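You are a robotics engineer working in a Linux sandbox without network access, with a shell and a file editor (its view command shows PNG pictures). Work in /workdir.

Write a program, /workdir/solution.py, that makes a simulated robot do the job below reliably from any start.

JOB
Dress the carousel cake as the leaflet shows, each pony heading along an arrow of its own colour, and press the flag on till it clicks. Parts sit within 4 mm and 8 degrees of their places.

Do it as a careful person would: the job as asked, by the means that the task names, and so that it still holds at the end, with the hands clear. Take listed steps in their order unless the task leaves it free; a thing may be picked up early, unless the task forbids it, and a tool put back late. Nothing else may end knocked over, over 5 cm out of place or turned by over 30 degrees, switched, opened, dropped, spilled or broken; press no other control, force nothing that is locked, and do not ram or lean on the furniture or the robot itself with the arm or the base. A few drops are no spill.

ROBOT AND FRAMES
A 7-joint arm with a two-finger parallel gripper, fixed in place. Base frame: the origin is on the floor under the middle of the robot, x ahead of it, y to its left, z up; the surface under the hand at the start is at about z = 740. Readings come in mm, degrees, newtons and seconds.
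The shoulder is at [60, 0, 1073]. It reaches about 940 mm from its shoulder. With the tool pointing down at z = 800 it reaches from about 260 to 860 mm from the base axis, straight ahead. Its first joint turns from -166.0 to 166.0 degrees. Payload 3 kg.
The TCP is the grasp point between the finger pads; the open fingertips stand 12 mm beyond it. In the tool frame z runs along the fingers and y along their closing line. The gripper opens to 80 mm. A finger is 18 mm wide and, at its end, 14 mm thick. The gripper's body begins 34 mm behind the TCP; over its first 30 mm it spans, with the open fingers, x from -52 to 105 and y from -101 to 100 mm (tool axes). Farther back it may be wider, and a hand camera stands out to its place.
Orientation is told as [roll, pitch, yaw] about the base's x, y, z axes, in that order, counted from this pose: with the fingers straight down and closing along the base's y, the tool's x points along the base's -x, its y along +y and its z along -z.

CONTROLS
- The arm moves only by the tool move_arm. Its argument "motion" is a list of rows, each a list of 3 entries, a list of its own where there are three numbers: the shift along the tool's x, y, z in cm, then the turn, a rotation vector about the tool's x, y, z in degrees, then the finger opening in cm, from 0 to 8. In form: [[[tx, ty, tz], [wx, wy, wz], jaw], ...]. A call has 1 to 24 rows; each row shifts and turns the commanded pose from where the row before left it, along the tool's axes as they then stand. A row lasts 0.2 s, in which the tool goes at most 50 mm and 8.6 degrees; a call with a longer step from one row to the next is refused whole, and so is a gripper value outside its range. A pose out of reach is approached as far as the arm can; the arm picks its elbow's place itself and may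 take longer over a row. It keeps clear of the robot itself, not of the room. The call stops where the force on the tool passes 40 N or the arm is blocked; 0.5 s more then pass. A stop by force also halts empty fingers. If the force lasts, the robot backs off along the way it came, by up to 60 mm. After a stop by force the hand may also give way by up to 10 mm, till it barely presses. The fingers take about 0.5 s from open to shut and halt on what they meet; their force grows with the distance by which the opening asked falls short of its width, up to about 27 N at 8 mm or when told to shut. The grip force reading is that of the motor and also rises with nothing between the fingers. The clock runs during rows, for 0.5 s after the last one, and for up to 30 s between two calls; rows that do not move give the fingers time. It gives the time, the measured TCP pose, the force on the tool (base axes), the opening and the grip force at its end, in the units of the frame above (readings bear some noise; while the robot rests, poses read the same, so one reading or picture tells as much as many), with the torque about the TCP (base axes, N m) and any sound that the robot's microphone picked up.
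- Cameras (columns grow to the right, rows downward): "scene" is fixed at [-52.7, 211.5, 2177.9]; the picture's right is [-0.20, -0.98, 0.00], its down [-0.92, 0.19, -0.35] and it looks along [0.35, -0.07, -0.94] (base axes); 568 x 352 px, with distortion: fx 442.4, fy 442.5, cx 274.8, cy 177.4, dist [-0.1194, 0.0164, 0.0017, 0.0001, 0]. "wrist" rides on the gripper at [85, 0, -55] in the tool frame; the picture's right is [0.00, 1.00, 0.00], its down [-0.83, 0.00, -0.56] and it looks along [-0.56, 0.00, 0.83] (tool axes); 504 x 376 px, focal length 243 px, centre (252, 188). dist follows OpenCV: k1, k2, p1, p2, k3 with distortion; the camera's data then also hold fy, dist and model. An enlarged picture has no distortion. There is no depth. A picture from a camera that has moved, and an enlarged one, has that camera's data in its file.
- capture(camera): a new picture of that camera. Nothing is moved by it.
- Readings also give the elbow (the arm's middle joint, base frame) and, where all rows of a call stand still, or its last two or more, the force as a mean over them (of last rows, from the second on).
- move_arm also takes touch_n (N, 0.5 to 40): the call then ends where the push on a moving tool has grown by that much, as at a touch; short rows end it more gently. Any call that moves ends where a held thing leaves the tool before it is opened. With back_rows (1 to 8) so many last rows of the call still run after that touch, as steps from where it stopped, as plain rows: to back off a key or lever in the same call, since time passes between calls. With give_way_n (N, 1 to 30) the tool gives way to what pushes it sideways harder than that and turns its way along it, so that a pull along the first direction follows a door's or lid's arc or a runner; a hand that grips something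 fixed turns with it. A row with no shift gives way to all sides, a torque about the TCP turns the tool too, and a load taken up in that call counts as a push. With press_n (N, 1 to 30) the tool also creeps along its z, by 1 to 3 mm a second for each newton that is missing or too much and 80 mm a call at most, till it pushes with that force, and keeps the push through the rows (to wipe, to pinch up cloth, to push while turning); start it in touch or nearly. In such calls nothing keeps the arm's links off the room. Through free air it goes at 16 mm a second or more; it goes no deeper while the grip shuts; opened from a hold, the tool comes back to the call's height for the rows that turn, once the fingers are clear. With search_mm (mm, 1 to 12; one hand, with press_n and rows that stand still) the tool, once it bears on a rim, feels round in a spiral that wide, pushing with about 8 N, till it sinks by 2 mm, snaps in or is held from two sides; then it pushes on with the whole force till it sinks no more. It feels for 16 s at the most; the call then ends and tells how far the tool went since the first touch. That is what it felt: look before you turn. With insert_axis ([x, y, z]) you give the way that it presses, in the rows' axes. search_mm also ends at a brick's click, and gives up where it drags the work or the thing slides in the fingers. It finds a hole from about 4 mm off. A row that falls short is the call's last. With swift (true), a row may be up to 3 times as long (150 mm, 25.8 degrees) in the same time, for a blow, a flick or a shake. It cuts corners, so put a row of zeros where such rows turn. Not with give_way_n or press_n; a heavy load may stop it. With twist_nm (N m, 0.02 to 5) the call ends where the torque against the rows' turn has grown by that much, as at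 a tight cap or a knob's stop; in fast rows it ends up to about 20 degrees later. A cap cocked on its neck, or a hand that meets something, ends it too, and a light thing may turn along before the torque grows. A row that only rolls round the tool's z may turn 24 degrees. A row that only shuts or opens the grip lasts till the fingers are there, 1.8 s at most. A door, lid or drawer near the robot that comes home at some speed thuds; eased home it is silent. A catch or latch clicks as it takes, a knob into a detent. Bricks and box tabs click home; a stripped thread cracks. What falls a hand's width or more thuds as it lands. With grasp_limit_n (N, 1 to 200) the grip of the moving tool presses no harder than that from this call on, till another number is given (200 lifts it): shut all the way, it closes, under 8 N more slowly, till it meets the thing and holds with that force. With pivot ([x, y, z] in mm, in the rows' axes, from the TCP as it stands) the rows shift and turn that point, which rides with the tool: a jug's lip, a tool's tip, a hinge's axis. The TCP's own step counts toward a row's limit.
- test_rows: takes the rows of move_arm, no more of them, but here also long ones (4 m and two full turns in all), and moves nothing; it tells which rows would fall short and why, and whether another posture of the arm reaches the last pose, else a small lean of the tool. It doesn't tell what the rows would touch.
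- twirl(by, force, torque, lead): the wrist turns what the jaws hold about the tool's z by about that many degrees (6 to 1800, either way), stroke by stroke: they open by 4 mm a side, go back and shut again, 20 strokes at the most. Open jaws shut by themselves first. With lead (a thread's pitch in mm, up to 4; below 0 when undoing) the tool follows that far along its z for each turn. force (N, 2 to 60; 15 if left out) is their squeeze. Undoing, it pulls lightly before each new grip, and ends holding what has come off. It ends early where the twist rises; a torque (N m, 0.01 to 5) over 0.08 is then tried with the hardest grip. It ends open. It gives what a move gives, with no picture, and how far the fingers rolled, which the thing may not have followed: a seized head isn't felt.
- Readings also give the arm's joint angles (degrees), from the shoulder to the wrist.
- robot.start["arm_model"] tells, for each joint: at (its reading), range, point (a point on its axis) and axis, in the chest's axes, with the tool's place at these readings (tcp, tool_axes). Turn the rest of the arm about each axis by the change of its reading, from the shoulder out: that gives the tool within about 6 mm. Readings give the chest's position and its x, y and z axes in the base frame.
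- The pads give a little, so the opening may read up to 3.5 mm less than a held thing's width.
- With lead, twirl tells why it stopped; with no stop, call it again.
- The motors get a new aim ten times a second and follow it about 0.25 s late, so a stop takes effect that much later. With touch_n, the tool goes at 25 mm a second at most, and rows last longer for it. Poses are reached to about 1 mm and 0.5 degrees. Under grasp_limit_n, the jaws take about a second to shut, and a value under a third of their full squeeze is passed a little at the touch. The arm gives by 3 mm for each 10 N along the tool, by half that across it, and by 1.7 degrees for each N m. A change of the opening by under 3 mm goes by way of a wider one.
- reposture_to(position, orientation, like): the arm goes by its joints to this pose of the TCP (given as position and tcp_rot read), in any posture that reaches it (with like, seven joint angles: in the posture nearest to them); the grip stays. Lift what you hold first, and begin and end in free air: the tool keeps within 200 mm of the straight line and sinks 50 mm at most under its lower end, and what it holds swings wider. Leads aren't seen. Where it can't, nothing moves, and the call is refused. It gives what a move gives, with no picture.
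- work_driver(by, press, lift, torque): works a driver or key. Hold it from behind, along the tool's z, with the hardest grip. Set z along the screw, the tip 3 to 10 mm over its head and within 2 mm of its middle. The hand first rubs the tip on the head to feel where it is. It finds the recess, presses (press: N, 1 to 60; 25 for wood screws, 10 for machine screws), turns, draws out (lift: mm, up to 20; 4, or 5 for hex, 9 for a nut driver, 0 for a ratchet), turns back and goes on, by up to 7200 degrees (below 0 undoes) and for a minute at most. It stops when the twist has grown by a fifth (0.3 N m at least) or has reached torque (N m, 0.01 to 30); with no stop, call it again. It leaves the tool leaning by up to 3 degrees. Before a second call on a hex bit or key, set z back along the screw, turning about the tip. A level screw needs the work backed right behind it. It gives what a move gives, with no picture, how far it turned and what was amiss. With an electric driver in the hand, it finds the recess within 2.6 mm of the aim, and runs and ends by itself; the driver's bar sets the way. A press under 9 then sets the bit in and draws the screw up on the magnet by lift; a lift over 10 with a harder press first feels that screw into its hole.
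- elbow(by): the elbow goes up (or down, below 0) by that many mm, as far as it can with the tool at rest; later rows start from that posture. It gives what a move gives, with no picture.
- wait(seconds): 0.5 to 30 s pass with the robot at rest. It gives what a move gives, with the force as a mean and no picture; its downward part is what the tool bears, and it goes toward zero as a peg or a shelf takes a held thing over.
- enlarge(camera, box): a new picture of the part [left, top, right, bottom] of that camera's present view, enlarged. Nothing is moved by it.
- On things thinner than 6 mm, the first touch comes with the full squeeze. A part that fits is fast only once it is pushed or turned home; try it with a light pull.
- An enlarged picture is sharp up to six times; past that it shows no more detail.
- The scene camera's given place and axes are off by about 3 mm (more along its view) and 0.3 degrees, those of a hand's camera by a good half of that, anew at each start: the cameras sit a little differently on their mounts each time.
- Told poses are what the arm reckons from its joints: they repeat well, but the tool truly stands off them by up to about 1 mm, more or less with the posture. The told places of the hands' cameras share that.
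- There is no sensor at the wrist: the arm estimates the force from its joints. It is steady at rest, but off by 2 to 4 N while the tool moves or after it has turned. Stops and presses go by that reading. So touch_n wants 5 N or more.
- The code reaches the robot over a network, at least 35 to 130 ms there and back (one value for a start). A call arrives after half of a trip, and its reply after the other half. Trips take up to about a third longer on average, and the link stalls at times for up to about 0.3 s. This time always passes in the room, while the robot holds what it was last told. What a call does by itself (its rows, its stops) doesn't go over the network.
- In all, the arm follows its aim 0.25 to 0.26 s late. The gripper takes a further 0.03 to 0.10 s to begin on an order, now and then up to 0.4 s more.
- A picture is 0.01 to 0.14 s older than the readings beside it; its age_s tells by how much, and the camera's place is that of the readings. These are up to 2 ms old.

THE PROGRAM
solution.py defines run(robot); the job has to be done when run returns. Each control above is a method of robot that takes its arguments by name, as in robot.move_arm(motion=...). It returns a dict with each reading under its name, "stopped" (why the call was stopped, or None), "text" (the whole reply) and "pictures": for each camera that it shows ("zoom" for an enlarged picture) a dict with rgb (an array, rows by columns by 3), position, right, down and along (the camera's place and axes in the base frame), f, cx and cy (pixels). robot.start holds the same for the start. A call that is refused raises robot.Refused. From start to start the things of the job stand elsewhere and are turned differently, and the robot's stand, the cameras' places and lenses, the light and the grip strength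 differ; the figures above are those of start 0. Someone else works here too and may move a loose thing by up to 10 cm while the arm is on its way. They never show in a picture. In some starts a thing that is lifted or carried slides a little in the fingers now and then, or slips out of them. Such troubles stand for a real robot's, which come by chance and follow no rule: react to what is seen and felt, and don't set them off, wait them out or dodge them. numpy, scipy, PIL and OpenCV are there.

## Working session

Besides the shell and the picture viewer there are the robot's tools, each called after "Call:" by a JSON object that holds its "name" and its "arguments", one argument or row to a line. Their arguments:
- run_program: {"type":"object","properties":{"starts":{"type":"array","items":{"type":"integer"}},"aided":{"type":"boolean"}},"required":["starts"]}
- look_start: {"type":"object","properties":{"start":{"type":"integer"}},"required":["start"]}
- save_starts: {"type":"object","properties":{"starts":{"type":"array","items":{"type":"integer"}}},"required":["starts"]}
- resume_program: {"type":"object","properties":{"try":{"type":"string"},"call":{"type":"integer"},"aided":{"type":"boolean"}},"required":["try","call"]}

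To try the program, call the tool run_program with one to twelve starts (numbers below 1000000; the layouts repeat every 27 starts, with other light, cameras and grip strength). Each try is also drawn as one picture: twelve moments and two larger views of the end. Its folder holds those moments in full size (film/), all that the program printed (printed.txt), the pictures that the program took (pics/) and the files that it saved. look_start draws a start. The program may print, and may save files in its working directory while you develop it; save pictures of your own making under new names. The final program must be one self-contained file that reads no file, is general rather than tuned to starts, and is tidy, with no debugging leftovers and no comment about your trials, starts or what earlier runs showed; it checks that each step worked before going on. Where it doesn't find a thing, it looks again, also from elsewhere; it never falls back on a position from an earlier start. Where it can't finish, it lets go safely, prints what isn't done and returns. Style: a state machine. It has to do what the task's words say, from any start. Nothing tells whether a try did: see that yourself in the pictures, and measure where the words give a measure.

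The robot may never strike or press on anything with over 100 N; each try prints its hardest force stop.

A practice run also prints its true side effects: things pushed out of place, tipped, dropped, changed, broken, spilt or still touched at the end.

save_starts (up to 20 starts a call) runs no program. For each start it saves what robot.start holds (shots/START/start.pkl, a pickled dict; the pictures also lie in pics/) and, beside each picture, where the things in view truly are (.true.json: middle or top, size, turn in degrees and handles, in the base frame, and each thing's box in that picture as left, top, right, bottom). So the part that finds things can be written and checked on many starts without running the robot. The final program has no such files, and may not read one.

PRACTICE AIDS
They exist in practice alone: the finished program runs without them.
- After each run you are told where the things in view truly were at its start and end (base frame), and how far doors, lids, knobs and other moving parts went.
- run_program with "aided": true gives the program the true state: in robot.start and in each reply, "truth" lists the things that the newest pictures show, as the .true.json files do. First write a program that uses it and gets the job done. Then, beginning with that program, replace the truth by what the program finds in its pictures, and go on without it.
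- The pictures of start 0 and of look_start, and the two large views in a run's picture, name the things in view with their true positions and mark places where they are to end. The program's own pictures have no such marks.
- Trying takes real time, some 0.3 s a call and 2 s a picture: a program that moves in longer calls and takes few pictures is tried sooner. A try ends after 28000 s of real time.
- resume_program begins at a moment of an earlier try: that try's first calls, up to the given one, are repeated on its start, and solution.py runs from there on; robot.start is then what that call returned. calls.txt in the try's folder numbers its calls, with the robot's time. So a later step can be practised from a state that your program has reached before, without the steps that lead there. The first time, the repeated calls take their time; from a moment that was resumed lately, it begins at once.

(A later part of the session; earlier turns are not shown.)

```bash
cd /workdir; wc -l src/*.py; cat build.sh; cat hk1.py; cat dev_tail.py
```

```text
   147 src/a_geometry.py
   376 src/b_planning.py
   134 src/c_arm.py
   158 src/d1_pictures.py
   164 src/d2_models.py
   145 src/d3_fitting.py
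    89 src/d4_measuring.py
   162 src/d5_finding.py
   201 src/e1_transfers.py
   108 src/e2_kit.py
   403 src/e3_job.py
  2087 total
cat src/[a-e]*.py > core.py
cat core.py dev_tail.py $1 > solution.py

import re
DONE = set()
def once(key):
    if key in DONE: return False
    DONE.add(key); print('INJECT', key); return True
def slip(job, h):
    arm = job.arm
    arm.move(shifted(arm.aim, UP * h), 5); arm.set_jaw(job.handling.opening); arm.move(shifted(arm.aim, UP * 50), 20); arm.set_jaw(0)
def nudge(job, label, by):
    p = [q for q in job.kit.parts if q.label == label][0]
    job.kit.set_part(p, shifted(p.frame, job.planner.board[:3, :3] @ np.array(by, float)))
def seated(job, kind): return sum(p.seated for p in job.kit.of(kind))
SC = {}
def HOOK(job, name):
    if 's' not in SC:
        m = re.findall(r'start(\d+)', os.getcwd()); note('cwd', os.getcwd())
        SC['s'] = {123: 1, 124: 2, 125: 3, 130: 4, 131: 5, 132: 6, 134: 7, 113: 8, 114: 9}.get(int(m[-1]), 0) if m else int(abs(job.arm.robot.start['position'][0]) * 10) % 9 + 1
        print('scenario', SC['s'])
    s, kit, p = SC['s'], job.kit, job.part
    if s == 1 and name == 'verify' and p.kind == 'stick' and seated(job, 'stick') == 6 and once('bead+flag'):
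        nudge(job, 'bead', (30, -50, 0)); nudge(job, 'flag', (-35, -45, 0))
    if s == 2 and name == 'verify' and p.kind == 'stick' and seated(job, 'stick') == 6 and once('canopy'): nudge(job, 'canopy', (-50, 50, 0))
    if s == 3 and name == 'verify' and p.kind == 'pony' and seated(job, 'pony') == 2 and once('cake2'): kit.set_cake(kit.cake @ upright((12, -10, 0), 8))
    if s == 4 and name == 'verify' and p.kind == 'stick' and seated(job, 'stick') == 6 and once('cake6'): kit.set_cake(kit.cake @ upright((15, 20, 0), 5))
    if s == 5 and name == 'grasp' and p.kind in ('pole', 'pony', 'stick') and once('slip ' + p.kind): slip(job, 6)
    if s == 6 and name == 'grasp' and p.kind in LOOSE_KINDS and once('slip ' + p.kind): slip(job, 6)
    if s == 9 and name == 'grasp' and p.kind in LOOSE_KINDS and once('slip ' + p.kind): slip(job, 15)
    if s in (7, 8) and name == 'aim' and p.kind == 'pony' and kit.on_cake(job.seat) and once('askew %d' % min(seated(job, 'pony'), 1)):
        g = pose((0, 0, 7)); side = 1 if (job.held[:3, 0] @ [1, 0, 0]) > 0 else -1
        askew = shifted(job.seat @ g @ pose(axes=rotation([0, 15 * side * (1 if s == 7 else 1), 0])) @ inverse(g), UP * 6)
        job.goal = askew @ inverse(job.held)


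import pickle, time, traceback, sys, builtins
OUT = open('out.txt', 'w'); SHORT = []
def note(*a): builtins.print(*a, file=OUT, flush=True)
def print(*a): note('>>>', *a); SHORT.append(' '.join(map(str, a))[:90])
class Logged:
    def __init__(self, robot):
        self._r, self.start, self.Refused = robot, robot.start, robot.Refused
        self.n, self.tag, self.log, self.extra = 0, 'start', [], {}
        self._keep('start', {}, robot.start)
    def _keep(self, name, kw, r):
        self.log.append(dict(n=self.n, tag=self.tag, call=name, kw=kw, extra=dict(self.extra), reply={k: v for k, v in r.items() if k not in ('pictures', 'text')}, notes=self.notes(r), cam=list(r.get('pictures') or {})))
    def notes(self, r):
        skip = ('t', 'position', 'tcp_rot', 'wrist_force', 'ft_torque', 'opening', 'finger_force', 'joint angles', 'elbow', 'chest position', 'chest axes', 'mean force')
        return [l[:110] for l in r['text'].split('\n') if l.split(':')[0] not in skip and not l.startswith('joints allow')]
    def __getattr__(self, name):
        def call(**kw):
            self.n += 1
            try: r = getattr(self._r, name)(**kw)
            except self.Refused as e: print('REFUSED', self.n, name, str(e)[:50]); note(kw); raise
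            self._keep(name, kw, r); self.last = r
            if name in ('capture', 'enlarge'): note(f'  [{self.n}] pic')
            elif 'position' in r and (r.get('stopped') or self.notes(r) or 'INSERT' in self.tag):
                note(f"  [{self.n}] {name[:4]} t{r['t']} {r['position']} {r['tcp_rot']} F{r['wrist_force']} op{r['opening']} {self.notes(r) or ''}")
            return r
        return call
def _spy(name):
    f = globals()[name]
    def g(*a, **k):
        s = f(*a, **k); d = inverse(a[2]) @ s.frame
        note(f'     {name} {a[1]} support {s.support:.2f} moved {np.round(place_of(s.frame - a[2]), 1)} tilt {tilt_of(d):.1f} yaw {yaw_of(d):.1f}'); return s
    globals()[name] = g
_spy('measure_held'); _spy('measure_standing')
def _state(name):
    f = getattr(Job, name)
    def g(self):
        r = self.arm.robot; t0 = time.time(); p = self.part
        r.tag = f"{p.name if p else ''}:{name.upper()}"
        r.extra = dict(part=p and p.name, kind=p and p.kind, frame=p and p.frame, held=self.held, seat=self.seat, cake=self.kit.cake, mounting=self.camera.mounting.copy())
        note(f'{r.tag} n{r.n} t{self.arm.reading["t"]}')
        if name == 'choose':
            STATES[r.n] = pickle.dumps(dict(cake=self.kit.cake, board=self.planner.board, things=self.planner.things, mounting=self.camera.mounting, slots=self.kit.rack_slots, tidied=self.kit.tidied, parts={q.name: (q.frame, q.seated) for q in self.kit.parts}))
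            pickle.dump(STATES, open('states.pkl', 'wb'))
        nxt = f(self); nxt = HOOK(self, name) or nxt
        if name == 'choose' and self.part:
            t = self.transfer; note(f'== {self.part.name} cost {t.cost:.1f}', np.round(place_of(self.part.frame)), '->', np.round(place_of(t.seat)), 'tilt', round(180 - tilt_of(t.pick.goal)), f'{time.time() - t0:.0f}s')
            if not self.kit.on_cake(t.seat): SHORT.append('park ' + self.part.name)
        if name == 'calibrate': note('   mounting', np.round(place_of(self.camera.mounting), 1), 'cake', np.round(place_of(self.kit.cake), 1), round(yaw_of(self.kit.cake), 1))
        if name == 'aim': note('   seat moved', np.round(place_of(self.seat - self.transfer.seat), 1), 'goal moved', np.round(place_of(self.goal - self.way.goal), 1), round(angle_between(self.goal, self.way.goal), 1))
        if name == 'survey':
            state = dict(cake=self.kit.cake, board=self.planner.board, parts={q.name: q.frame for q in self.kit.parts}, joints=self.arm.joints)
            if not os.path.exists('survey.pkl'): pickle.dump(state, open('survey.pkl', 'wb'))
            note('   lost', [q.name for q in self.kit.lost], f'{time.time() - t0:.0f}s')
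            if self.kit.lost: SHORT.append('lost ' + str([q.name for q in self.kit.lost]))
            if STOP_AFTER_SURVEY: return State.END
        return nxt
    setattr(Job, name, g)
import os
for _s in State:
    if _s is not State.END: _state(_s.name.lower())
STOP_AFTER_SURVEY = False
STATES = {}
def restore(job, run, n):
    run = '/workdir/runs/' + run; kit = job.kit
    if os.path.exists(run + '/states.pkl'):
        S = pickle.loads(pickle.load(open(run + '/states.pkl', 'rb'))[n])
        kit.cake, job.planner.board, job.planner.things, kit.rack_slots, kit.tidied = S['cake'], S['board'], S['things'], S['slots'], S['tidied']
        for q in kit.parts: q.frame, q.seated = S['parts'][q.name]
        job.camera.mounting[:] = S['mounting']
    else:
        S = pickle.load(open(run + '/survey.pkl', 'rb')); kit.set_board(S['board']); kit.set_cake(S['cake'])
        for q in kit.parts: kit.found(q, S['parts'][q.name])
        job.camera.mounting[:] = pickle.load(open(run + '/log.pkl', 'rb'))[-1]['extra']['mounting']
    job.planner.surveyed = job.cake_known = True
def resume_at(run, n):
    def start(self):
        restore(self, run, n); return State.CHOOSE
    Job.start = start
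def HOOK(job, name): pass
def run(robot):
    r = Logged(robot); t0 = time.time()
    try: Job(r).run()
    except Exception: print(traceback.format_exc()[-90:]); note(traceback.format_exc())
    pickle.dump(r.log, open('log.pkl', 'wb'))
    import resource; builtins.print(' | '.join(SHORT)[-500:], f'[{time.time() - t0:.0f}s {resource.getrusage(0).ru_maxrss >> 10}MB]')
```

```bash
cd /workdir; cat src/e1_transfers.py src/e2_kit.py
```

```text
# ----------------------------------------------------------------------------------------------
# How each part is taken and set down
# ----------------------------------------------------------------------------------------------
def grip(x, z, yaw, pitch, penalty=0.0):
    """A pose of the tool in a part's frame, with the cost of using it."""
    return tool_pose((x, 0, z), yaw, pitch), penalty


class Handling:
    """How a kind of part is handled.

    width is its size between the pads and opening that of the fingers round it; lifts are the rises at the pick and at
    the seat, depth is how far it sinks into its seat, and slide is how far it may slip and still be held safely.
    Spare grips are for places where the usual ones do not fit.
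    """

    def __init__(self, grips, spins, width, opening, lifts, depth, slide, spare_grips=()):
        self.grips, self.spare_grips, self.spins = grips, spare_grips, spins
        self.width, self.opening = width, opening
        self.lifts, self.depth, self.slide = lifts, depth, slide


ALL_ROUND = range(0, 360, 30)
HANDLING = {
    'pole': Handling([grip(0, 198, 0, 0)], ALL_ROUND, 8, 30, (110, 75), HOLE_DEPTH, 14),
    'stick': Handling([grip(0, 115, 0, 0), grip(0, 123, 0, 0, 2), grip(0, 123, 0, -15, 8)], ALL_ROUND, 10, 30,
                      (160, 150), HOLE_DEPTH, 12),
    'pony': Handling([grip(-17, 43, 180, 27), grip(16, 47, 0, 27), grip(-19, 42, 180, 21, 3), grip(18, 47, 0, 22, 3)],
                     [0], 8, 22, (160, 190), TAB_DEPTH, 8,
                     [grip(x, z, yaw, pitch, 3) for x, z in ((-14, 40), (14, 46)) for yaw in (0, 180)
                      for pitch in (-16, 0, 16)]),
    'canopy': Handling([grip(0, 73.5, yaw, 0) for yaw in (0, 30)], range(0, 360, 60), 26, 52, (215, 110), 60, 5,
                       [grip(0, 73.5, yaw, pitch, 6) for yaw in (0, 30) for pitch in (-18, 18)]),
    'bead': Handling([grip(0, 16, 0, pitch, abs(pitch) / 6) for pitch in (0, 15, -15, 30, -30, 45)], range(0, 360, 15),
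                     25, 42, (120, 80), 32, 5,
                     [grip(0, 18, 7.5, pitch, 4 + abs(pitch) / 6) for pitch in (0, 8, -8, 22, -22, 38, -40, 52)]),
    'flag': Handling([grip(0, z, yaw + skew, pitch, abs(pitch) / 6 + abs(skew) / 10 + (z - 40) / 6) for z in (40, 52)
                      for yaw in (0, 180) for skew in (0, 20, -20) for pitch in (0, 15, -15, 30, -30)],
                     [0], 4, 24, (120, 70), 12, 9,
                     [grip(0, 73, yaw, 0, 10) for yaw in range(0, 360, 15)]
                     + [grip(0, 73.4, yaw, pitch, 13) for yaw in (90, 270) for pitch in (-15, 15)]),
}
ROUND_KINDS = ('pole', 'stick', 'bead')
SHORT_LIFT = 45.0


def centred_in_fingers(kind, held):
    """How a part, given in the tool's frame, lies once the pads have closed on it."""
    if kind == 'pony':
        turn = np.cross(held[:3, 1], (0, np.sign(held[1, 1]), 0))
    else:
        turn = np.cross(held[:3, 2], unit(held[:3, 2] * (1, 0, 1)))
    result = pose(axes=rotation(np.degrees(turn))) @ held
    result[1, 3] = 0
    return result


class Part:
    """A part of the kit; its frame is None while it is not known where it is."""

    def __init__(self, name, label, frame=None):
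        self.name, self.label, self.kind, self.frame = name, label, kind_of(label), frame
        self.seated, self.moves, self.mishaps = False, 0, 0

    def at(self, frame):
        return Part(self.name, self.label, frame)


class Transfer:
    """A way to take a part from where it is to a seat, with one grip."""

    def __init__(self, part, pick, place, cost, ignore):
        self.part, self.pick, self.place, self.cost, self.ignore = part, pick, place, cost, ignore
        self.seat = place.goal @ inverse(pick.goal) @ part.frame


def ways_to(planner, part, frames, grips, lift, ignore):
    """For each grip, the approaches to the part as it would stand in any of these frames."""
    goals = [frame @ tool for frame in frames for tool, _ in grips]
    found = planner.approaches(goals, lift, HANDLING[part.kind].opening, ignore)
    return [[way for way in found if way.index % len(grips) == index] for index in range(len(grips))]


def transfers(planner, part, seats, ignore=(), tight=False):
    """The best transfer of a part to each seat that it can get to, cheapest first; seats are (frame, penalty).

    In a tight place the spare grips are tried too, and the part is lifted less before it is carried off.
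    """
    handling = HANDLING[part.kind]
    grips = [*handling.grips, *handling.spare_grips] if tight else handling.grips
    ignore = [part.name, *ignore]
    picks = ways_to(planner, part, [frame for frame, _ in spun(part.frame, handling.spins)], grips,
                    SHORT_LIFT if tight and part.kind in LOOSE_KINDS else handling.lifts[0], ignore)
    usable = [index for index, ways in enumerate(picks) if ways]
    if not usable or not seats:
        return []
    grips, picks = [grips[index] for index in usable], [picks[index] for index in usable]
    places = ways_to(planner, part, [frame for frame, _ in seats], grips, handling.lifts[1], ignore)
    best = {}
    for (_, penalty), pick_ways, place_ways in zip(grips, picks, places):
        for pick, place in itertools.product(pick_ways, place_ways):
            seat = place.index // len(grips)
            cost = pick.cost + place.cost + penalty + seats[seat][1] + np.abs(pick.hover - place.hover).max() / 60
            if seat not in best or cost < best[seat].cost:
                best[seat] = Transfer(part, pick, place, cost, ignore)
    return sorted(best.values(), key=lambda transfer: transfer.cost)


def best_transfer(planner, part, seats, ignore=(), tight=False):
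    return next(iter(transfers(planner, part, seats, ignore, tight)), None)


def spun(frame, spins, penalty=0.0):
    return [(frame @ upright((0, 0, 0), spin), penalty) for spin in spins]


def pony_seat(cake, index):
    return cake @ upright(heading(60.0 * index) * RING_RADIUS + UP * (CAKE_HEIGHT - TAB_DEPTH), 60 * index + 90)


def stick_seat(cake, index):
    return cake @ pose(heading(60.0 * index + 30) * RING_RADIUS + UP * (CAKE_HEIGHT - HOLE_DEPTH))


def axis_seat(cake, kind):
    """Where the parts on the cake's axis belong."""
    pole = CAKE_HEIGHT - HOLE_DEPTH
    bead = pole + POLE_LENGTH - 32
    height = {'pole': pole, 'tip': pole + POLE_LENGTH, 'canopy': bead - CANOPY_HEIGHT, 'bead': bead, 'flag': bead + BEAD_HEIGHT}[kind]
    return cake @ upright(UP * height, -90)


def pony_transfer(planner, cake, ponies, free_arrows, free_slots):
    """The next move of a pony: onto an arrow of its colour, or else into a rack slot from which it can get there."""
    def onto(pony, arrows, ignore=()):
        return best_transfer(planner, pony, [(pony_seat(cake, index), 0.0) for index in arrows], ignore)

    def cost_of(transfer):
        return 60.0 if transfer is None else transfer.cost

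    names, share = [pony.name for pony in ponies], {}
    for colour in ARROW_TINTS:
        herd = [pony for pony in ponies if pony.label == f'{colour} pony']
        arrows = [index for index in free_arrows if ARROW_COLOURS[index] == colour]
        costs = {(pony, index): cost_of(onto(pony, [index], names)) for pony in herd for index in arrows}
        pairings = [list(zip(order, places)) for order in itertools.permutations(herd)
                    for places in itertools.permutations(arrows)]
        share.update(min(pairings, key=lambda pairs: sum(costs[pair] for pair in pairs)))
    direct = min((onto(pony, [index]) for pony, index in share.items()), key=cost_of, default=None)
    if direct is not None:
        return direct
    best = None
    for (pony, index), slot, spin in itertools.product(share.items(), free_slots, (0, 180)):
        seat = slot @ upright((0, 0, 0), spin)
        onward = onto(pony.at(seat), [index])
        relay = onward and best_transfer(planner, pony, [(seat, onward.cost)], tight=True)
        if relay and (best is None or relay.cost < best.cost):
            best = relay
    return best


def finishing_transfer(planner, cake, part, tight=False):
    """The transfer of the pole, canopy, bead or flag to the cake's axis, turned as the leaflet shows if it can be."""
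    seat = axis_seat(cake, part.kind)
    if part.kind == 'flag':
        seats = spun(seat, [0]) + spun(seat, [180], 8.0) + spun(seat, [60, 120, 240, 300], 15.0)
    else:
        seats = spun(seat, range(0, 360, 60 if part.kind == 'canopy' else 30))
    return best_transfer(planner, part, seats, ['pole'] if part.kind == 'canopy' else [], tight)


def cost_when_built(planner, cake, part):
    """What the last move of the bead or the flag will cost once the carousel stands beside it."""
    stays = ('furniture', 'cake', 'stand', 'flag')
    later = planner.imagining({name: shape for name, shape in planner.things.items() if name in stays})
    for kind in ('pole', 'canopy'):
        later.put(kind, kind, axis_seat(cake, kind))
    for index in range(6):
        later.put(f'pony {index}', 'pony', pony_seat(cake, index))
        later.put(f'stick {index}', 'stick', stick_seat(cake, index))
    transfer = finishing_transfer(later, cake, part)
    return np.inf if transfer is None else transfer.cost


def parking_transfer(planner, cake, part, limit):
    """A move of the bead or the flag to open board that costs less than the limit, or None."""
    grid = itertools.product(range(-110, 91, 25), range(-410, -209, 25), [0.0])
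    spots = transform(planner.board, np.array(list(grid)))
    room = ball_gap(balls(spots + UP * 10, 0)[:, None], planner.obstacles([part.name]))
    open_spots = ((room > 42) & (np.linalg.norm(spots - place_of(cake), axis=1) > 235)
                  & (np.linalg.norm(spots - place_of(part.frame), axis=1) > 50))
    comfort = np.minimum(room, 70) - 0.2 * np.abs(np.linalg.norm(spots[:, :2], axis=1) - 520)
    ranked = spots[open_spots][np.argsort(-comfort[open_spots])[:16:2]]
    for tight, chosen in itertools.product((False, True), batches(ranked, 5)):
        seats = [(upright(spot, yaw), 0.0) for spot in chosen for yaw in range(0, 360, 45)]
        for transfer in transfers(planner, part, seats, tight=tight)[:6]:
            if transfer.cost < limit and cost_when_built(planner, cake, part.at(transfer.seat)) < min(limit, 25):
                return transfer
    return None


# ----------------------------------------------------------------------------------------------
# What is known of the kit, and what to move next
# ----------------------------------------------------------------------------------------------
STEPS = ('pole', 'pony', 'stick', 'canopy', 'bead', 'flag')
# Large things are looked for first, as they hide the others.
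CONTENTS = ['canopy', 'pole', *['stick'] * 6, *sorted(f'{colour} pony' for colour in ARROW_COLOURS), 'bead', 'flag']
PONY_BULK = slab((-16, 16), (0, 0), 30, 8)


class Kit:
    """The cake and the parts, kept in step with the planner's obstacles."""

    def __init__(self, planner):
        self.planner, self.cake = planner, None
        self.parts = [Part(label if CONTENTS.count(label) == 1 else f'{label} {index}', label)
                      for index, label in enumerate(CONTENTS)]
        self.rack_slots, self.searched, self.tidied = [], False, False

    def set_board(self, board):
        self.planner.board = board
        self.planner.things['furniture'] = furniture(board)

    def set_cake(self, cake):
        for part in self.parts:
            if part.seated:
                self.set_part(part, cake @ inverse(self.cake) @ part.frame)
        self.cake = cake
        self.planner.put('cake', 'cake', cake)

    def set_part(self, part, frame):
        part.frame = frame
        if frame is None:
            self.planner.things.pop(part.name, None)
            self.searched = False
        else:
            self.planner.put(part.name, part.kind, frame)

    def found(self, part, frame):
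        """Notes a part that a search has turned up, with the stand or rack slot that it is in."""
        self.set_part(part, frame)
        self.tidied = False
        if part.kind == 'pole' and 'stand' not in self.planner.things:
            self.planner.put('stand', 'stand', upright(place_of(frame), yaw_of(self.planner.board)))
        self.note_slot(part)

    def note_slot(self, part):
        """Takes the place of a pony in a rack as the best measure of its slot."""
        if part.kind == 'pony' and not self.on_cake(part.frame):
            self.rack_slots = [slot for slot in self.rack_slots if distance(part.frame, slot) > 20] + [part.frame]

    def of(self, *kinds):
        return [part for part in self.parts if part.kind in kinds]

    @property
    def lost(self):
        return [part for part in self.parts if part.frame is None]

    @property
    def step(self):
        """The kind of part whose turn it is, or None when all are seated."""
        return next((kind for kind in STEPS if not all(part.seated for part in self.of(kind))), None)

    def on_cake(self, frame):
        return np.linalg.norm(place_of(frame - self.cake)[:2]) < 95

    def blockers(self, but=None):
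        """Balls for all that can hide something in a picture."""
        shapes = [placed(part.frame, PONY_BULK if part.kind == 'pony' else SHAPES[part.kind])
                  for part in self.parts if part.name in self.planner.things and part is not but]
        return np.vstack(shapes + [self.planner.things['furniture']])

    def is_free(self, seat):
        return all(distance(part.frame, seat) > 12 for part in self.of('pony', 'stick') if part.frame is not None)

    def parking(self):
        """A transfer that gets the bead or the flag out of a place from which it could not be taken later."""
        waiting = [part for part in self.of('bead', 'flag') if part.frame is not None and not part.seated]
        costs = {part: cost_when_built(self.planner, self.cake, part) for part in waiting}
        stuck = [part for part in waiting if costs[part] == np.inf]
        limits = [(part, cost + 4) for part, cost in costs.items() if cost > 13]
        limits += [(part, np.inf) for part in waiting if part not in stuck
                   and any(distance(part.frame, other.frame) < 120 for other in stuck)]
        return next(filter(None, (parking_transfer(self.planner, self.cake, part, limit)
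                                  for part, limit in limits if part.moves < 3)), None)

    def next_transfer(self):
        """The next move of a part, or None if there is none that the arm can make."""
        if not self.tidied:
            transfer = self.parking()
            if transfer:
                return transfer
            self.tidied = True
        waiting = [part for part in self.of(self.step) if not part.seated]
        if self.step == 'pony':
            seats = [pony_seat(self.cake, index) for index in range(6)]
            for askew, seat in itertools.product(waiting, seats):
                if distance(askew.frame, seat) < 12:
                    return best_transfer(self.planner, askew, [(seat, 0.0)])
            arrows = [index for index, seat in enumerate(seats) if self.is_free(seat)]
            return pony_transfer(self.planner, self.cake, waiting, arrows, list(filter(self.is_free, self.rack_slots)))
        if self.step == 'stick':
            holes = filter(self.is_free, (stick_seat(self.cake, index) for index in range(6)))
            return next(filter(None, (best_transfer(self.planner, part, spun(hole, ALL_ROUND))
                                      for hole in holes for part in waiting)), None)
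        return (finishing_transfer(self.planner, self.cake, waiting[0], tight=waiting[0].mishaps > 1)
                or finishing_transfer(self.planner, self.cake, waiting[0], tight=True))
```

```bash
cd /workdir; cat src/e3_job.py
```

```text
# ----------------------------------------------------------------------------------------------
# The job, as a state machine
# ----------------------------------------------------------------------------------------------
State = enum.Enum('State', 'START FIND_CAKE CALIBRATE SURVEY CHOOSE SIGHT_TIP APPROACH GRASP LIFT CARRY AIM INSERT '
                           'RELEASE VERIFY STRAIGHTEN PUT_BACK RECOVER WITHDRAW END')

# Look-outs for the cake as (bearing, distance from the base), and rounds of views of the table as (x, y, yaw, pitch)
# in the board's frame.
LOOK_OUTS = ((10, 520), (55, 520), (-35, 520), (30, 420), (-10, 620), (90, 520), (-75, 520))
SURVEY_ROUNDS = (((0, 280, 0, 0), (0, 300, 25, 12), (90, 0, 0, 30), (0, -250, -25, 20), (0, -270, 0, 0)),
                 ((0, 290, -35, 8), (60, 200, 55, 15), (-60, 0, 0, 10), (0, -200, 35, 15), (0, -330, -50, 8)),
                 ((-60, 300, 0, -12), (120, 100, 70, 25), (120, -80, -70, 25), (-60, -250, 0, -12)))
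LOOK_HEIGHT = 45.0
AIM_HEIGHT = 34.0
PROBES = np.vstack([np.zeros(3), circle(2.3, 0, 6)])
SEATED_WITHIN = 2.5
UPRIGHT_WITHIN = 3.0
ASKEW = 6.0
CLEARLY_SEEN, SEEN, BARELY_SEEN = 0.5, 0.32, 0.26
MOST_MISHAPS, MOST_TROUBLES = 6, 25


class Job:
    """Each state is the method of the same name, and returns the state that comes next."""

    def __init__(self, robot):
        self.planner = Planner(robot.start)
        self.arm = Arm(robot, self.planner)
        self.camera = Camera(robot, self.arm)
        self.kit = Kit(self.planner)
        self.cake_known, self.pictures, self.troubles = False, [], 0
        self.transfer = self.part = self.handling = None
        self.goal = self.way = self.seat = self.standing = self.held = self.foot = None
        self.tries, self.putting_back = 0, False

    def run(self):
        state = State.START
        while state is not State.END:
            try:
                state = getattr(self, state.name.lower())()
            except (Trouble, self.arm.robot.Refused) as trouble:
                print(f'{state.name}, {self.part.label if self.part else "no part"}: {trouble}')
                self.troubles += 1
                if isinstance(trouble, Dropped):
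                    self.kit.set_part(self.part, self.part.frame)
                if self.troubles > MOST_TROUBLES:
                    state = State.END if state is State.WITHDRAW else State.WITHDRAW
                else:
                    state = State.RECOVER
        undone = [part.label for part in self.kit.parts if not part.seated]
        print(f'Not done: {", ".join(undone)}.' if undone else 'The carousel is dressed and the flag has clicked.')

    # Looking round

    def start(self):
        self.arm.rise(1150)
        return State.FIND_CAKE

    def find_cake(self):
        spots = np.array(list(itertools.product(range(-100, 800, 4), range(-700, 750, 4), [TABLE_Z + BOARD_THICKNESS])))
        for angle, reach in LOOK_OUTS:
            if not self.camera.aim_at(heading(angle) * reach + UP * 830, 470, angle, 34):
                continue
            for spot in candidates([self.camera.whole()], 'cake', spots, NOTHING, 3):
                picture = self.camera.enlarged(spot + circle(110, CAKE_HEIGHT, 12))
                sighting = examine([picture], 'cake', spot, NOTHING)
                if sighting.support > LEAST_SUPPORT['cake']:
                    cake = shifted(sighting.frame, UP * (spot[2] - sighting.frame[2, 3]))
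                    self.kit.set_cake(facing_away([picture], cake))
                    return State.CALIBRATE
        print('The cake was not found.')
        return State.WITHDRAW

    def calibrate(self):
        cake, close_ups, self.pictures = self.kit.cake, [], []
        if not self.planner.surveyed:
            self.kit.set_board(cake)
        for yaw, pitch in ((-80, 5), (0, 34), (80, 5)):
            if self.camera.aim_at(place_of(cake) + UP * CAKE_HEIGHT, 330, yaw_of(cake) + yaw, pitch):
                close_ups.append(self.camera.enlarged(transform(cake, circle(100, CAKE_HEIGHT, 12))))
                self.pictures.append(self.camera.whole())
        cake = calibrated(close_ups, cake) if close_ups else cake
        if fitted(close_ups, 'cake', cake, np.zeros(6), reaches=()).support < LEAST_SUPPORT['cake']:
            raise Trouble('the cake is not where it was seen')
        self.kit.set_cake(facing_away(close_ups, cake))
        if not self.planner.surveyed:
            self.kit.set_board(self.kit.cake)
        self.cake_known = True
        return State.SURVEY

    def survey(self):
        for views in SURVEY_ROUNDS:
            if not self.kit.lost:
                break
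            for x, y, yaw, pitch in views:
                target = self.planner.board @ pose((x, y, 40))
                if self.camera.aim_at(place_of(target), 370, yaw_of(target) + yaw, pitch):
                    field = transform(target, CORNERS * (110, 135, 50) + UP * 10)
                    self.pictures += [self.camera.whole(), self.camera.enlarged(field)]
            self.pick_out_parts()
        self.pictures, self.planner.surveyed, self.kit.searched = [], True, True
        if any(part.kind == self.kit.step for part in self.kit.lost):
            print(f'A {self.kit.step} was not found.')
            return State.WITHDRAW
        return State.CHOOSE

    def pick_out_parts(self):
        kit = self.kit
        if not self.planner.surveyed:
            board = fitted(self.pictures, 'board', self.planner.board, (10, 10, 0, 0, 0, 2),
                           blockers=self.planner.things['cake'], reaches=(14, 9, 5, 3, 2))
            kit.set_board(board.frame)
        for label in dict.fromkeys(part.label for part in kit.lost):
            lost = [part for part in kit.lost if part.label == label]
            known = np.vstack([kit.blockers(), self.planner.things['cake']])
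            spots = table_spots(self.planner.board, kind_of(label))
            for part, frame in zip(lost, find(self.pictures, label, spots, known, len(lost))):
                kit.found(part, frame)

    def choose(self):
        self.part = None
        if self.kit.step is None:
            return State.WITHDRAW
        if not self.cake_known:
            return State.FIND_CAKE
        if any(part.kind == self.kit.step or not self.kit.searched for part in self.kit.lost):
            return State.SURVEY
        self.transfer = self.kit.next_transfer()
        if self.transfer is None:
            print(f'The arm has no way to take the {self.kit.step} to its place.')
            return State.WITHDRAW
        self.part, self.handling = self.transfer.part, HANDLING[self.transfer.part.kind]
        self.way, self.seat, self.putting_back = self.transfer.place, self.transfer.seat, False
        self.arm.set_jaw(self.handling.opening)
        return State.SIGHT_TIP if self.threading else State.APPROACH

    @property
    def threading(self):
        """Whether the part in hand is to go onto the pole."""
        return self.part.kind in LOOSE_KINDS and self.kit.on_cake(self.seat)

    def sight_tip(self):
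        """Measures the top of the pole from the posture in which the next part will be threaded onto it."""
        tip = axis_seat(self.kit.cake, 'tip')
        self.arm.travel(self.way)
        sightings = []
        for height in (self.handling.depth + 12, self.handling.lifts[1]):
            if best_of(sightings).support < 0.65:
                self.arm.move_freely(shifted(self.way.goal, UP * height))
                sightings.append(measure_standing([self.camera.close_up('tip', tip, 18)], 'tip', tip, 11))
        sighting = best_of(sightings)
        if sighting.support < CLEARLY_SEEN:
            self.cake_known = False
            raise Trouble('the top of the pole is not over the cake')
        if self.part.kind == 'canopy':
            self.kit.set_cake(shifted(self.kit.cake, place_of(sighting.frame - tip) * LEVEL))
        self.seat = upright((*place_of(sighting.frame)[:2], self.seat[2, 3]), yaw_of(self.seat))
        return State.APPROACH

    # Taking a part

    def approach(self):
        part, pick = self.part, self.transfer.pick
        self.arm.travel(pick)
        if part.kind in ('pole', *LOOSE_KINDS):
            self.check_loose_parts()
        for height in (LOOK_HEIGHT, 2 * LOOK_HEIGHT):
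            self.arm.move_freely(shifted(pick.goal, UP * min(height, pick.lift)))
            sighting = self.look_at(part)
            if sighting.support > SEEN:
                break
        else:
            self.lose(part)
            raise Trouble('the part is not where it was seen')
        self.standing, followed = sighting.frame, sighting.frame @ inverse(part.frame) @ pick.goal
        if tilt_of(sighting.frame) < ASKEW:
            self.kit.set_part(part, sighting.frame)
            self.kit.note_slot(part)
        goals = [followed] * (part.kind in ('pony', 'flag')) + [shifted(pick.goal, place_of(followed - pick.goal))]
        roomy = self.planner.hand_gaps(np.array(goals), self.arm.jaw, self.planner.obstacles([part.name])) > 0.5
        if not roomy.any():
            self.planner.note_bump(pick.goal, self.arm.jaw)
            raise Trouble('there is no room for the fingers')
        self.goal = goals[roomy.argmax()]
        return State.GRASP

    def look_at(self, part, reach=5, stilt=np.inf):
        picture, blockers = self.camera.close_up(part.kind, part.frame, reach + 8), self.kit.blockers(but=part)
        sighting = measure_standing([picture], part.kind, part.frame, reach, blockers, stilt)
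        if part.kind == 'pony' and sighting.support < CLEARLY_SEEN:
            tipped = measure_tipped(picture, part.frame, blockers)
            if tipped.support > max(CLEARLY_SEEN, sighting.support + 2 * SLIDE_EVIDENCE):
                return tipped
        return sighting

    def lose(self, part):
        """Forgets where a part is, and keeps the present view for the search."""
        self.kit.set_part(part, None)
        self.pictures = [self.camera.whole()]

    def check_loose_parts(self):
        """Makes sure that the loose parts in view have not been moved."""
        picture = self.camera.whole()
        for part in self.kit.of(*LOOSE_KINDS):
            blockers = np.vstack([self.kit.blockers(but=part), self.planner.things['cake']])
            if (part.frame is not None and not part.seated and part.mishaps < 3
                    and Outline(picture, part.kind, part.frame, blockers).share > 0.7
                    and measure_standing([picture], part.kind, part.frame, 5, blockers).support < SEEN
                    and self.look_at(part).support < SEEN):
                self.part = part
                self.lose(part)
                raise Trouble('the part has been moved')

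    def come_down(self):
        """Lowers the open fingers round the part, feeling for anything in their way."""
        for height, step in ((14, 20), (0, 5)):
            if not self.arm.move(self.arm.corrected(shifted(self.goal, UP * height)), step, touch_n=10):
                self.planner.note_bump(self.goal, self.arm.jaw)
                raise Trouble('the fingers met something')

    def grasp(self):
        arm, part = self.arm, self.part
        self.come_down()
        arm.set_jaw(0)
        if not -4.0 < arm.opening - self.handling.width < 2.0 or arm.opening < 1.5:
            arm.release(self.handling.opening)
            raise Trouble('the fingers did not close on the part')
        arm.held_width = arm.opening
        self.hold(centred_in_fingers(part.kind, inverse(arm.tool) @ self.standing))
        self.planner.things.pop(part.name)
        return State.LIFT

    def hold(self, held):
        self.held, self.arm.load = held, placed(held, SHAPES[self.part.kind])

    def look_in_hand(self):
        """The frame of the held part in the tool's frame as the camera sees it, or None; a slide is remembered."""
        kind, frame = self.part.kind, self.arm.tool @ self.held
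        sighting = measure_held(self.camera.close_up(kind, frame, 10, 2.2 * self.handling.slide), kind, frame)
        if sighting.support < SEEN:
            return None
        seen = inverse(self.arm.tool) @ sighting.frame
        if distance(seen, self.held) > 3 or angle_between(seen, self.held) > 2.5:
            self.hold(seen)
        return seen

    def lift(self):
        grasped = self.held
        self.arm.move_freely(shifted(self.arm.aim, UP * 30), 10)
        self.arm.rise(self.transfer.pick.ceiling)
        if self.look_in_hand() is None:
            self.arm.move_freely(shifted(self.arm.aim, UP * -12))
            if self.look_in_hand() is None:
                raise Trouble('the part is not seen between the fingers')
        if abs(place_of(inverse(grasped) @ self.held)[2]) > self.handling.slide:
            raise Trouble('the part has slid too far to be carried')
        return State.CARRY

    # Setting it down

    def carry(self):
        self.arm.travel(self.way)
        self.tries = 0
        return State.AIM

    def put_back(self):
        self.way, self.seat, self.putting_back = self.transfer.pick, self.part.frame, True
        return State.CARRY

    def pose_to_seat(self, held):
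        """The tool's pose that sets a part, held in this way, onto the seat."""
        planned, seat = self.way.goal, self.seat
        if self.part.kind in ROUND_KINDS:
            seat = seat @ upright((0, 0, 0), yaw_of(inverse(seat) @ planned @ held))
        goal = seat @ inverse(held)
        if angle_between(goal, planned) > 2 and not self.planner.approaches(
                [goal], self.handling.depth + AIM_HEIGHT, self.handling.opening, self.transfer.ignore, 0.5):
            goal = shifted(planned, place_of(seat - planned @ held))
        return goal

    def aim(self):
        """Holds the part over its seat and measures both with the same camera."""
        arm, kit = self.arm, self.kit
        above = UP * min(self.handling.depth + AIM_HEIGHT, self.way.lift)
        arm.move_freely(shifted(self.pose_to_seat(self.held), above))
        seen = self.look_in_hand()
        seen = self.held if seen is None else seen
        if kit.on_cake(self.seat) and not self.threading:
            picture = self.camera.enlarged(transform(kit.cake, circle(95, CAKE_HEIGHT, 12)))
            blockers = np.vstack([kit.blockers(), placed(arm.tool, arm.load)])
            sighting = fitted([picture], 'cake', kit.cake, (2, 2, 0, 0, 0, 0.3), None, blockers)
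            if sighting.support < SEEN:
                self.cake_known = False
                raise Trouble('the cake is not where it was seen')
            self.seat = sighting.frame @ inverse(kit.cake) @ self.transfer.seat
        self.goal, self.foot = self.pose_to_seat(seen), place_of(seen)
        return State.INSERT

    def lower(self, height, step, force, offset=0.0):
        """Moves gently to a height over the seat, and tells how high over it the part has stopped."""
        arm = self.arm
        arm.move(arm.corrected(shifted(self.goal, UP * height + offset), self.foot), step, touch_n=force)
        return arm.tool[2, 3] - self.goal[2, 3]

    def insert(self):
        arm, depth = self.arm, self.handling.depth
        clicks = self.part.kind == 'flag' and self.threading
        bottom = -3 if clicks or self.putting_back else 0.3
        self.tries, arm.sounds = self.tries + 1, ''
        short = self.lower(depth + 12, 10, 10)
        for offset in PROBES[:1 if self.tries == 1 else None]:
            if short < depth + 15:
                self.lower(depth + 3, 5, 10, offset)
                short = self.lower(bottom, 3, 12, offset)
            if short < depth - 5:
                if 'snap' not in arm.sounds if clicks else short > SEATED_WITHIN:
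                    short = self.lower(2 * bottom, 2, 20, offset)
                break
            arm.rise(self.goal[2, 3] + depth + 3)
        if 'snap' in arm.sounds if clicks else short < (SEATED_WITHIN if self.tries < 3 else depth / 2):
            return State.RELEASE
        if self.tries < 3:
            print(f'The {self.part.label} stopped {short:.0f} mm short of its seat.')
            arm.rise(min(self.goal[2, 3] + depth + AIM_HEIGHT, self.way.ceiling))
            return State.AIM
        raise Trouble('the part does not go into its seat')

    def release(self):
        self.arm.release(self.handling.opening)
        self.kit.set_part(self.part, upright(place_of(self.seat), yaw_of(self.goal @ self.held)))
        self.arm.move_freely(shifted(self.arm.aim, UP * LOOK_HEIGHT), 15)
        return State.VERIFY

    def verify(self):
        part = self.part
        reach, stilt = 3, np.inf
        if self.threading:
            reach, stilt = 9, distance(part.frame, axis_seat(self.kit.cake, 'pole'))
        sighting = self.look_at(part, reach, stilt)
        if sighting.support < SEEN:
            self.arm.leave_column()
            sighting = self.look_at(part, reach + 2, stilt)
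        if sighting.support < BARELY_SEEN:
            self.lose(part)
            raise Trouble('the part does not stand where it was set down')
        if part.kind == 'pony' and tilt_of(sighting.frame) > ASKEW:
            raise Trouble('the part stands askew in its slot')
        part.seated, part.moves = self.kit.on_cake(part.frame), part.moves + 1
        if part.kind == 'pole':
            self.kit.tidied = False
        self.goal = shifted(self.goal, place_of(sighting.frame @ inverse(self.held) - self.goal) * LEVEL)
        if self.threading and np.linalg.norm(place_of(self.goal - self.kit.cake) * LEVEL) > UPRIGHT_WITHIN:
            print(f'The pole leans under the {part.label}.')
            if self.tries < 5:
                return State.STRAIGHTEN
        self.arm.leave_column()
        return State.CHOOSE

    def straighten(self):
        """Grips the uppermost part again and draws the pole, which has play in its hole, back onto the cake's axis."""
        arm, cake = self.arm, self.kit.cake
        self.tries, arm.column = self.tries + 1, self.way
        self.come_down()
        arm.set_jaw(0)
        self.seat, self.goal = (shifted(frame, place_of(cake - frame) * LEVEL) for frame in (self.seat, self.goal))
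        arm.move(arm.corrected(self.goal), 2, touch_n=10)
        return State.RELEASE

    # Getting out of trouble

    def recover(self):
        self.arm.leave_column()
        if self.part:
            self.part.mishaps += 1
        if self.arm.holding and not self.putting_back:
            return State.PUT_BACK
        if self.arm.holding:
            self.let_go()
        return State.WITHDRAW if self.part and self.part.mishaps > MOST_MISHAPS else State.CHOOSE

    def let_go(self):
        """Lowers the held part onto whatever is under it and opens the fingers."""
        arm = self.arm
        height = arm.aim[2, 3]
        arm.move(shifted(arm.aim, UP * (TABLE_Z - (arm.tool @ self.held)[2, 3])), 5, touch_n=7)
        arm.release(self.handling.opening)
        self.kit.set_part(self.part, None)
        arm.rise(height)

    def withdraw(self):
        self.part = self.part if self.arm.holding else None
        if self.arm.holding:
            self.let_go()
        self.arm.leave_column()
        if self.kit.cake is not None:
            self.camera.aim_at(place_of(self.kit.cake) + UP * 150, 480, yaw_of(self.kit.cake), 0)
        return State.END


def run(robot):
    Job(robot).run()
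```

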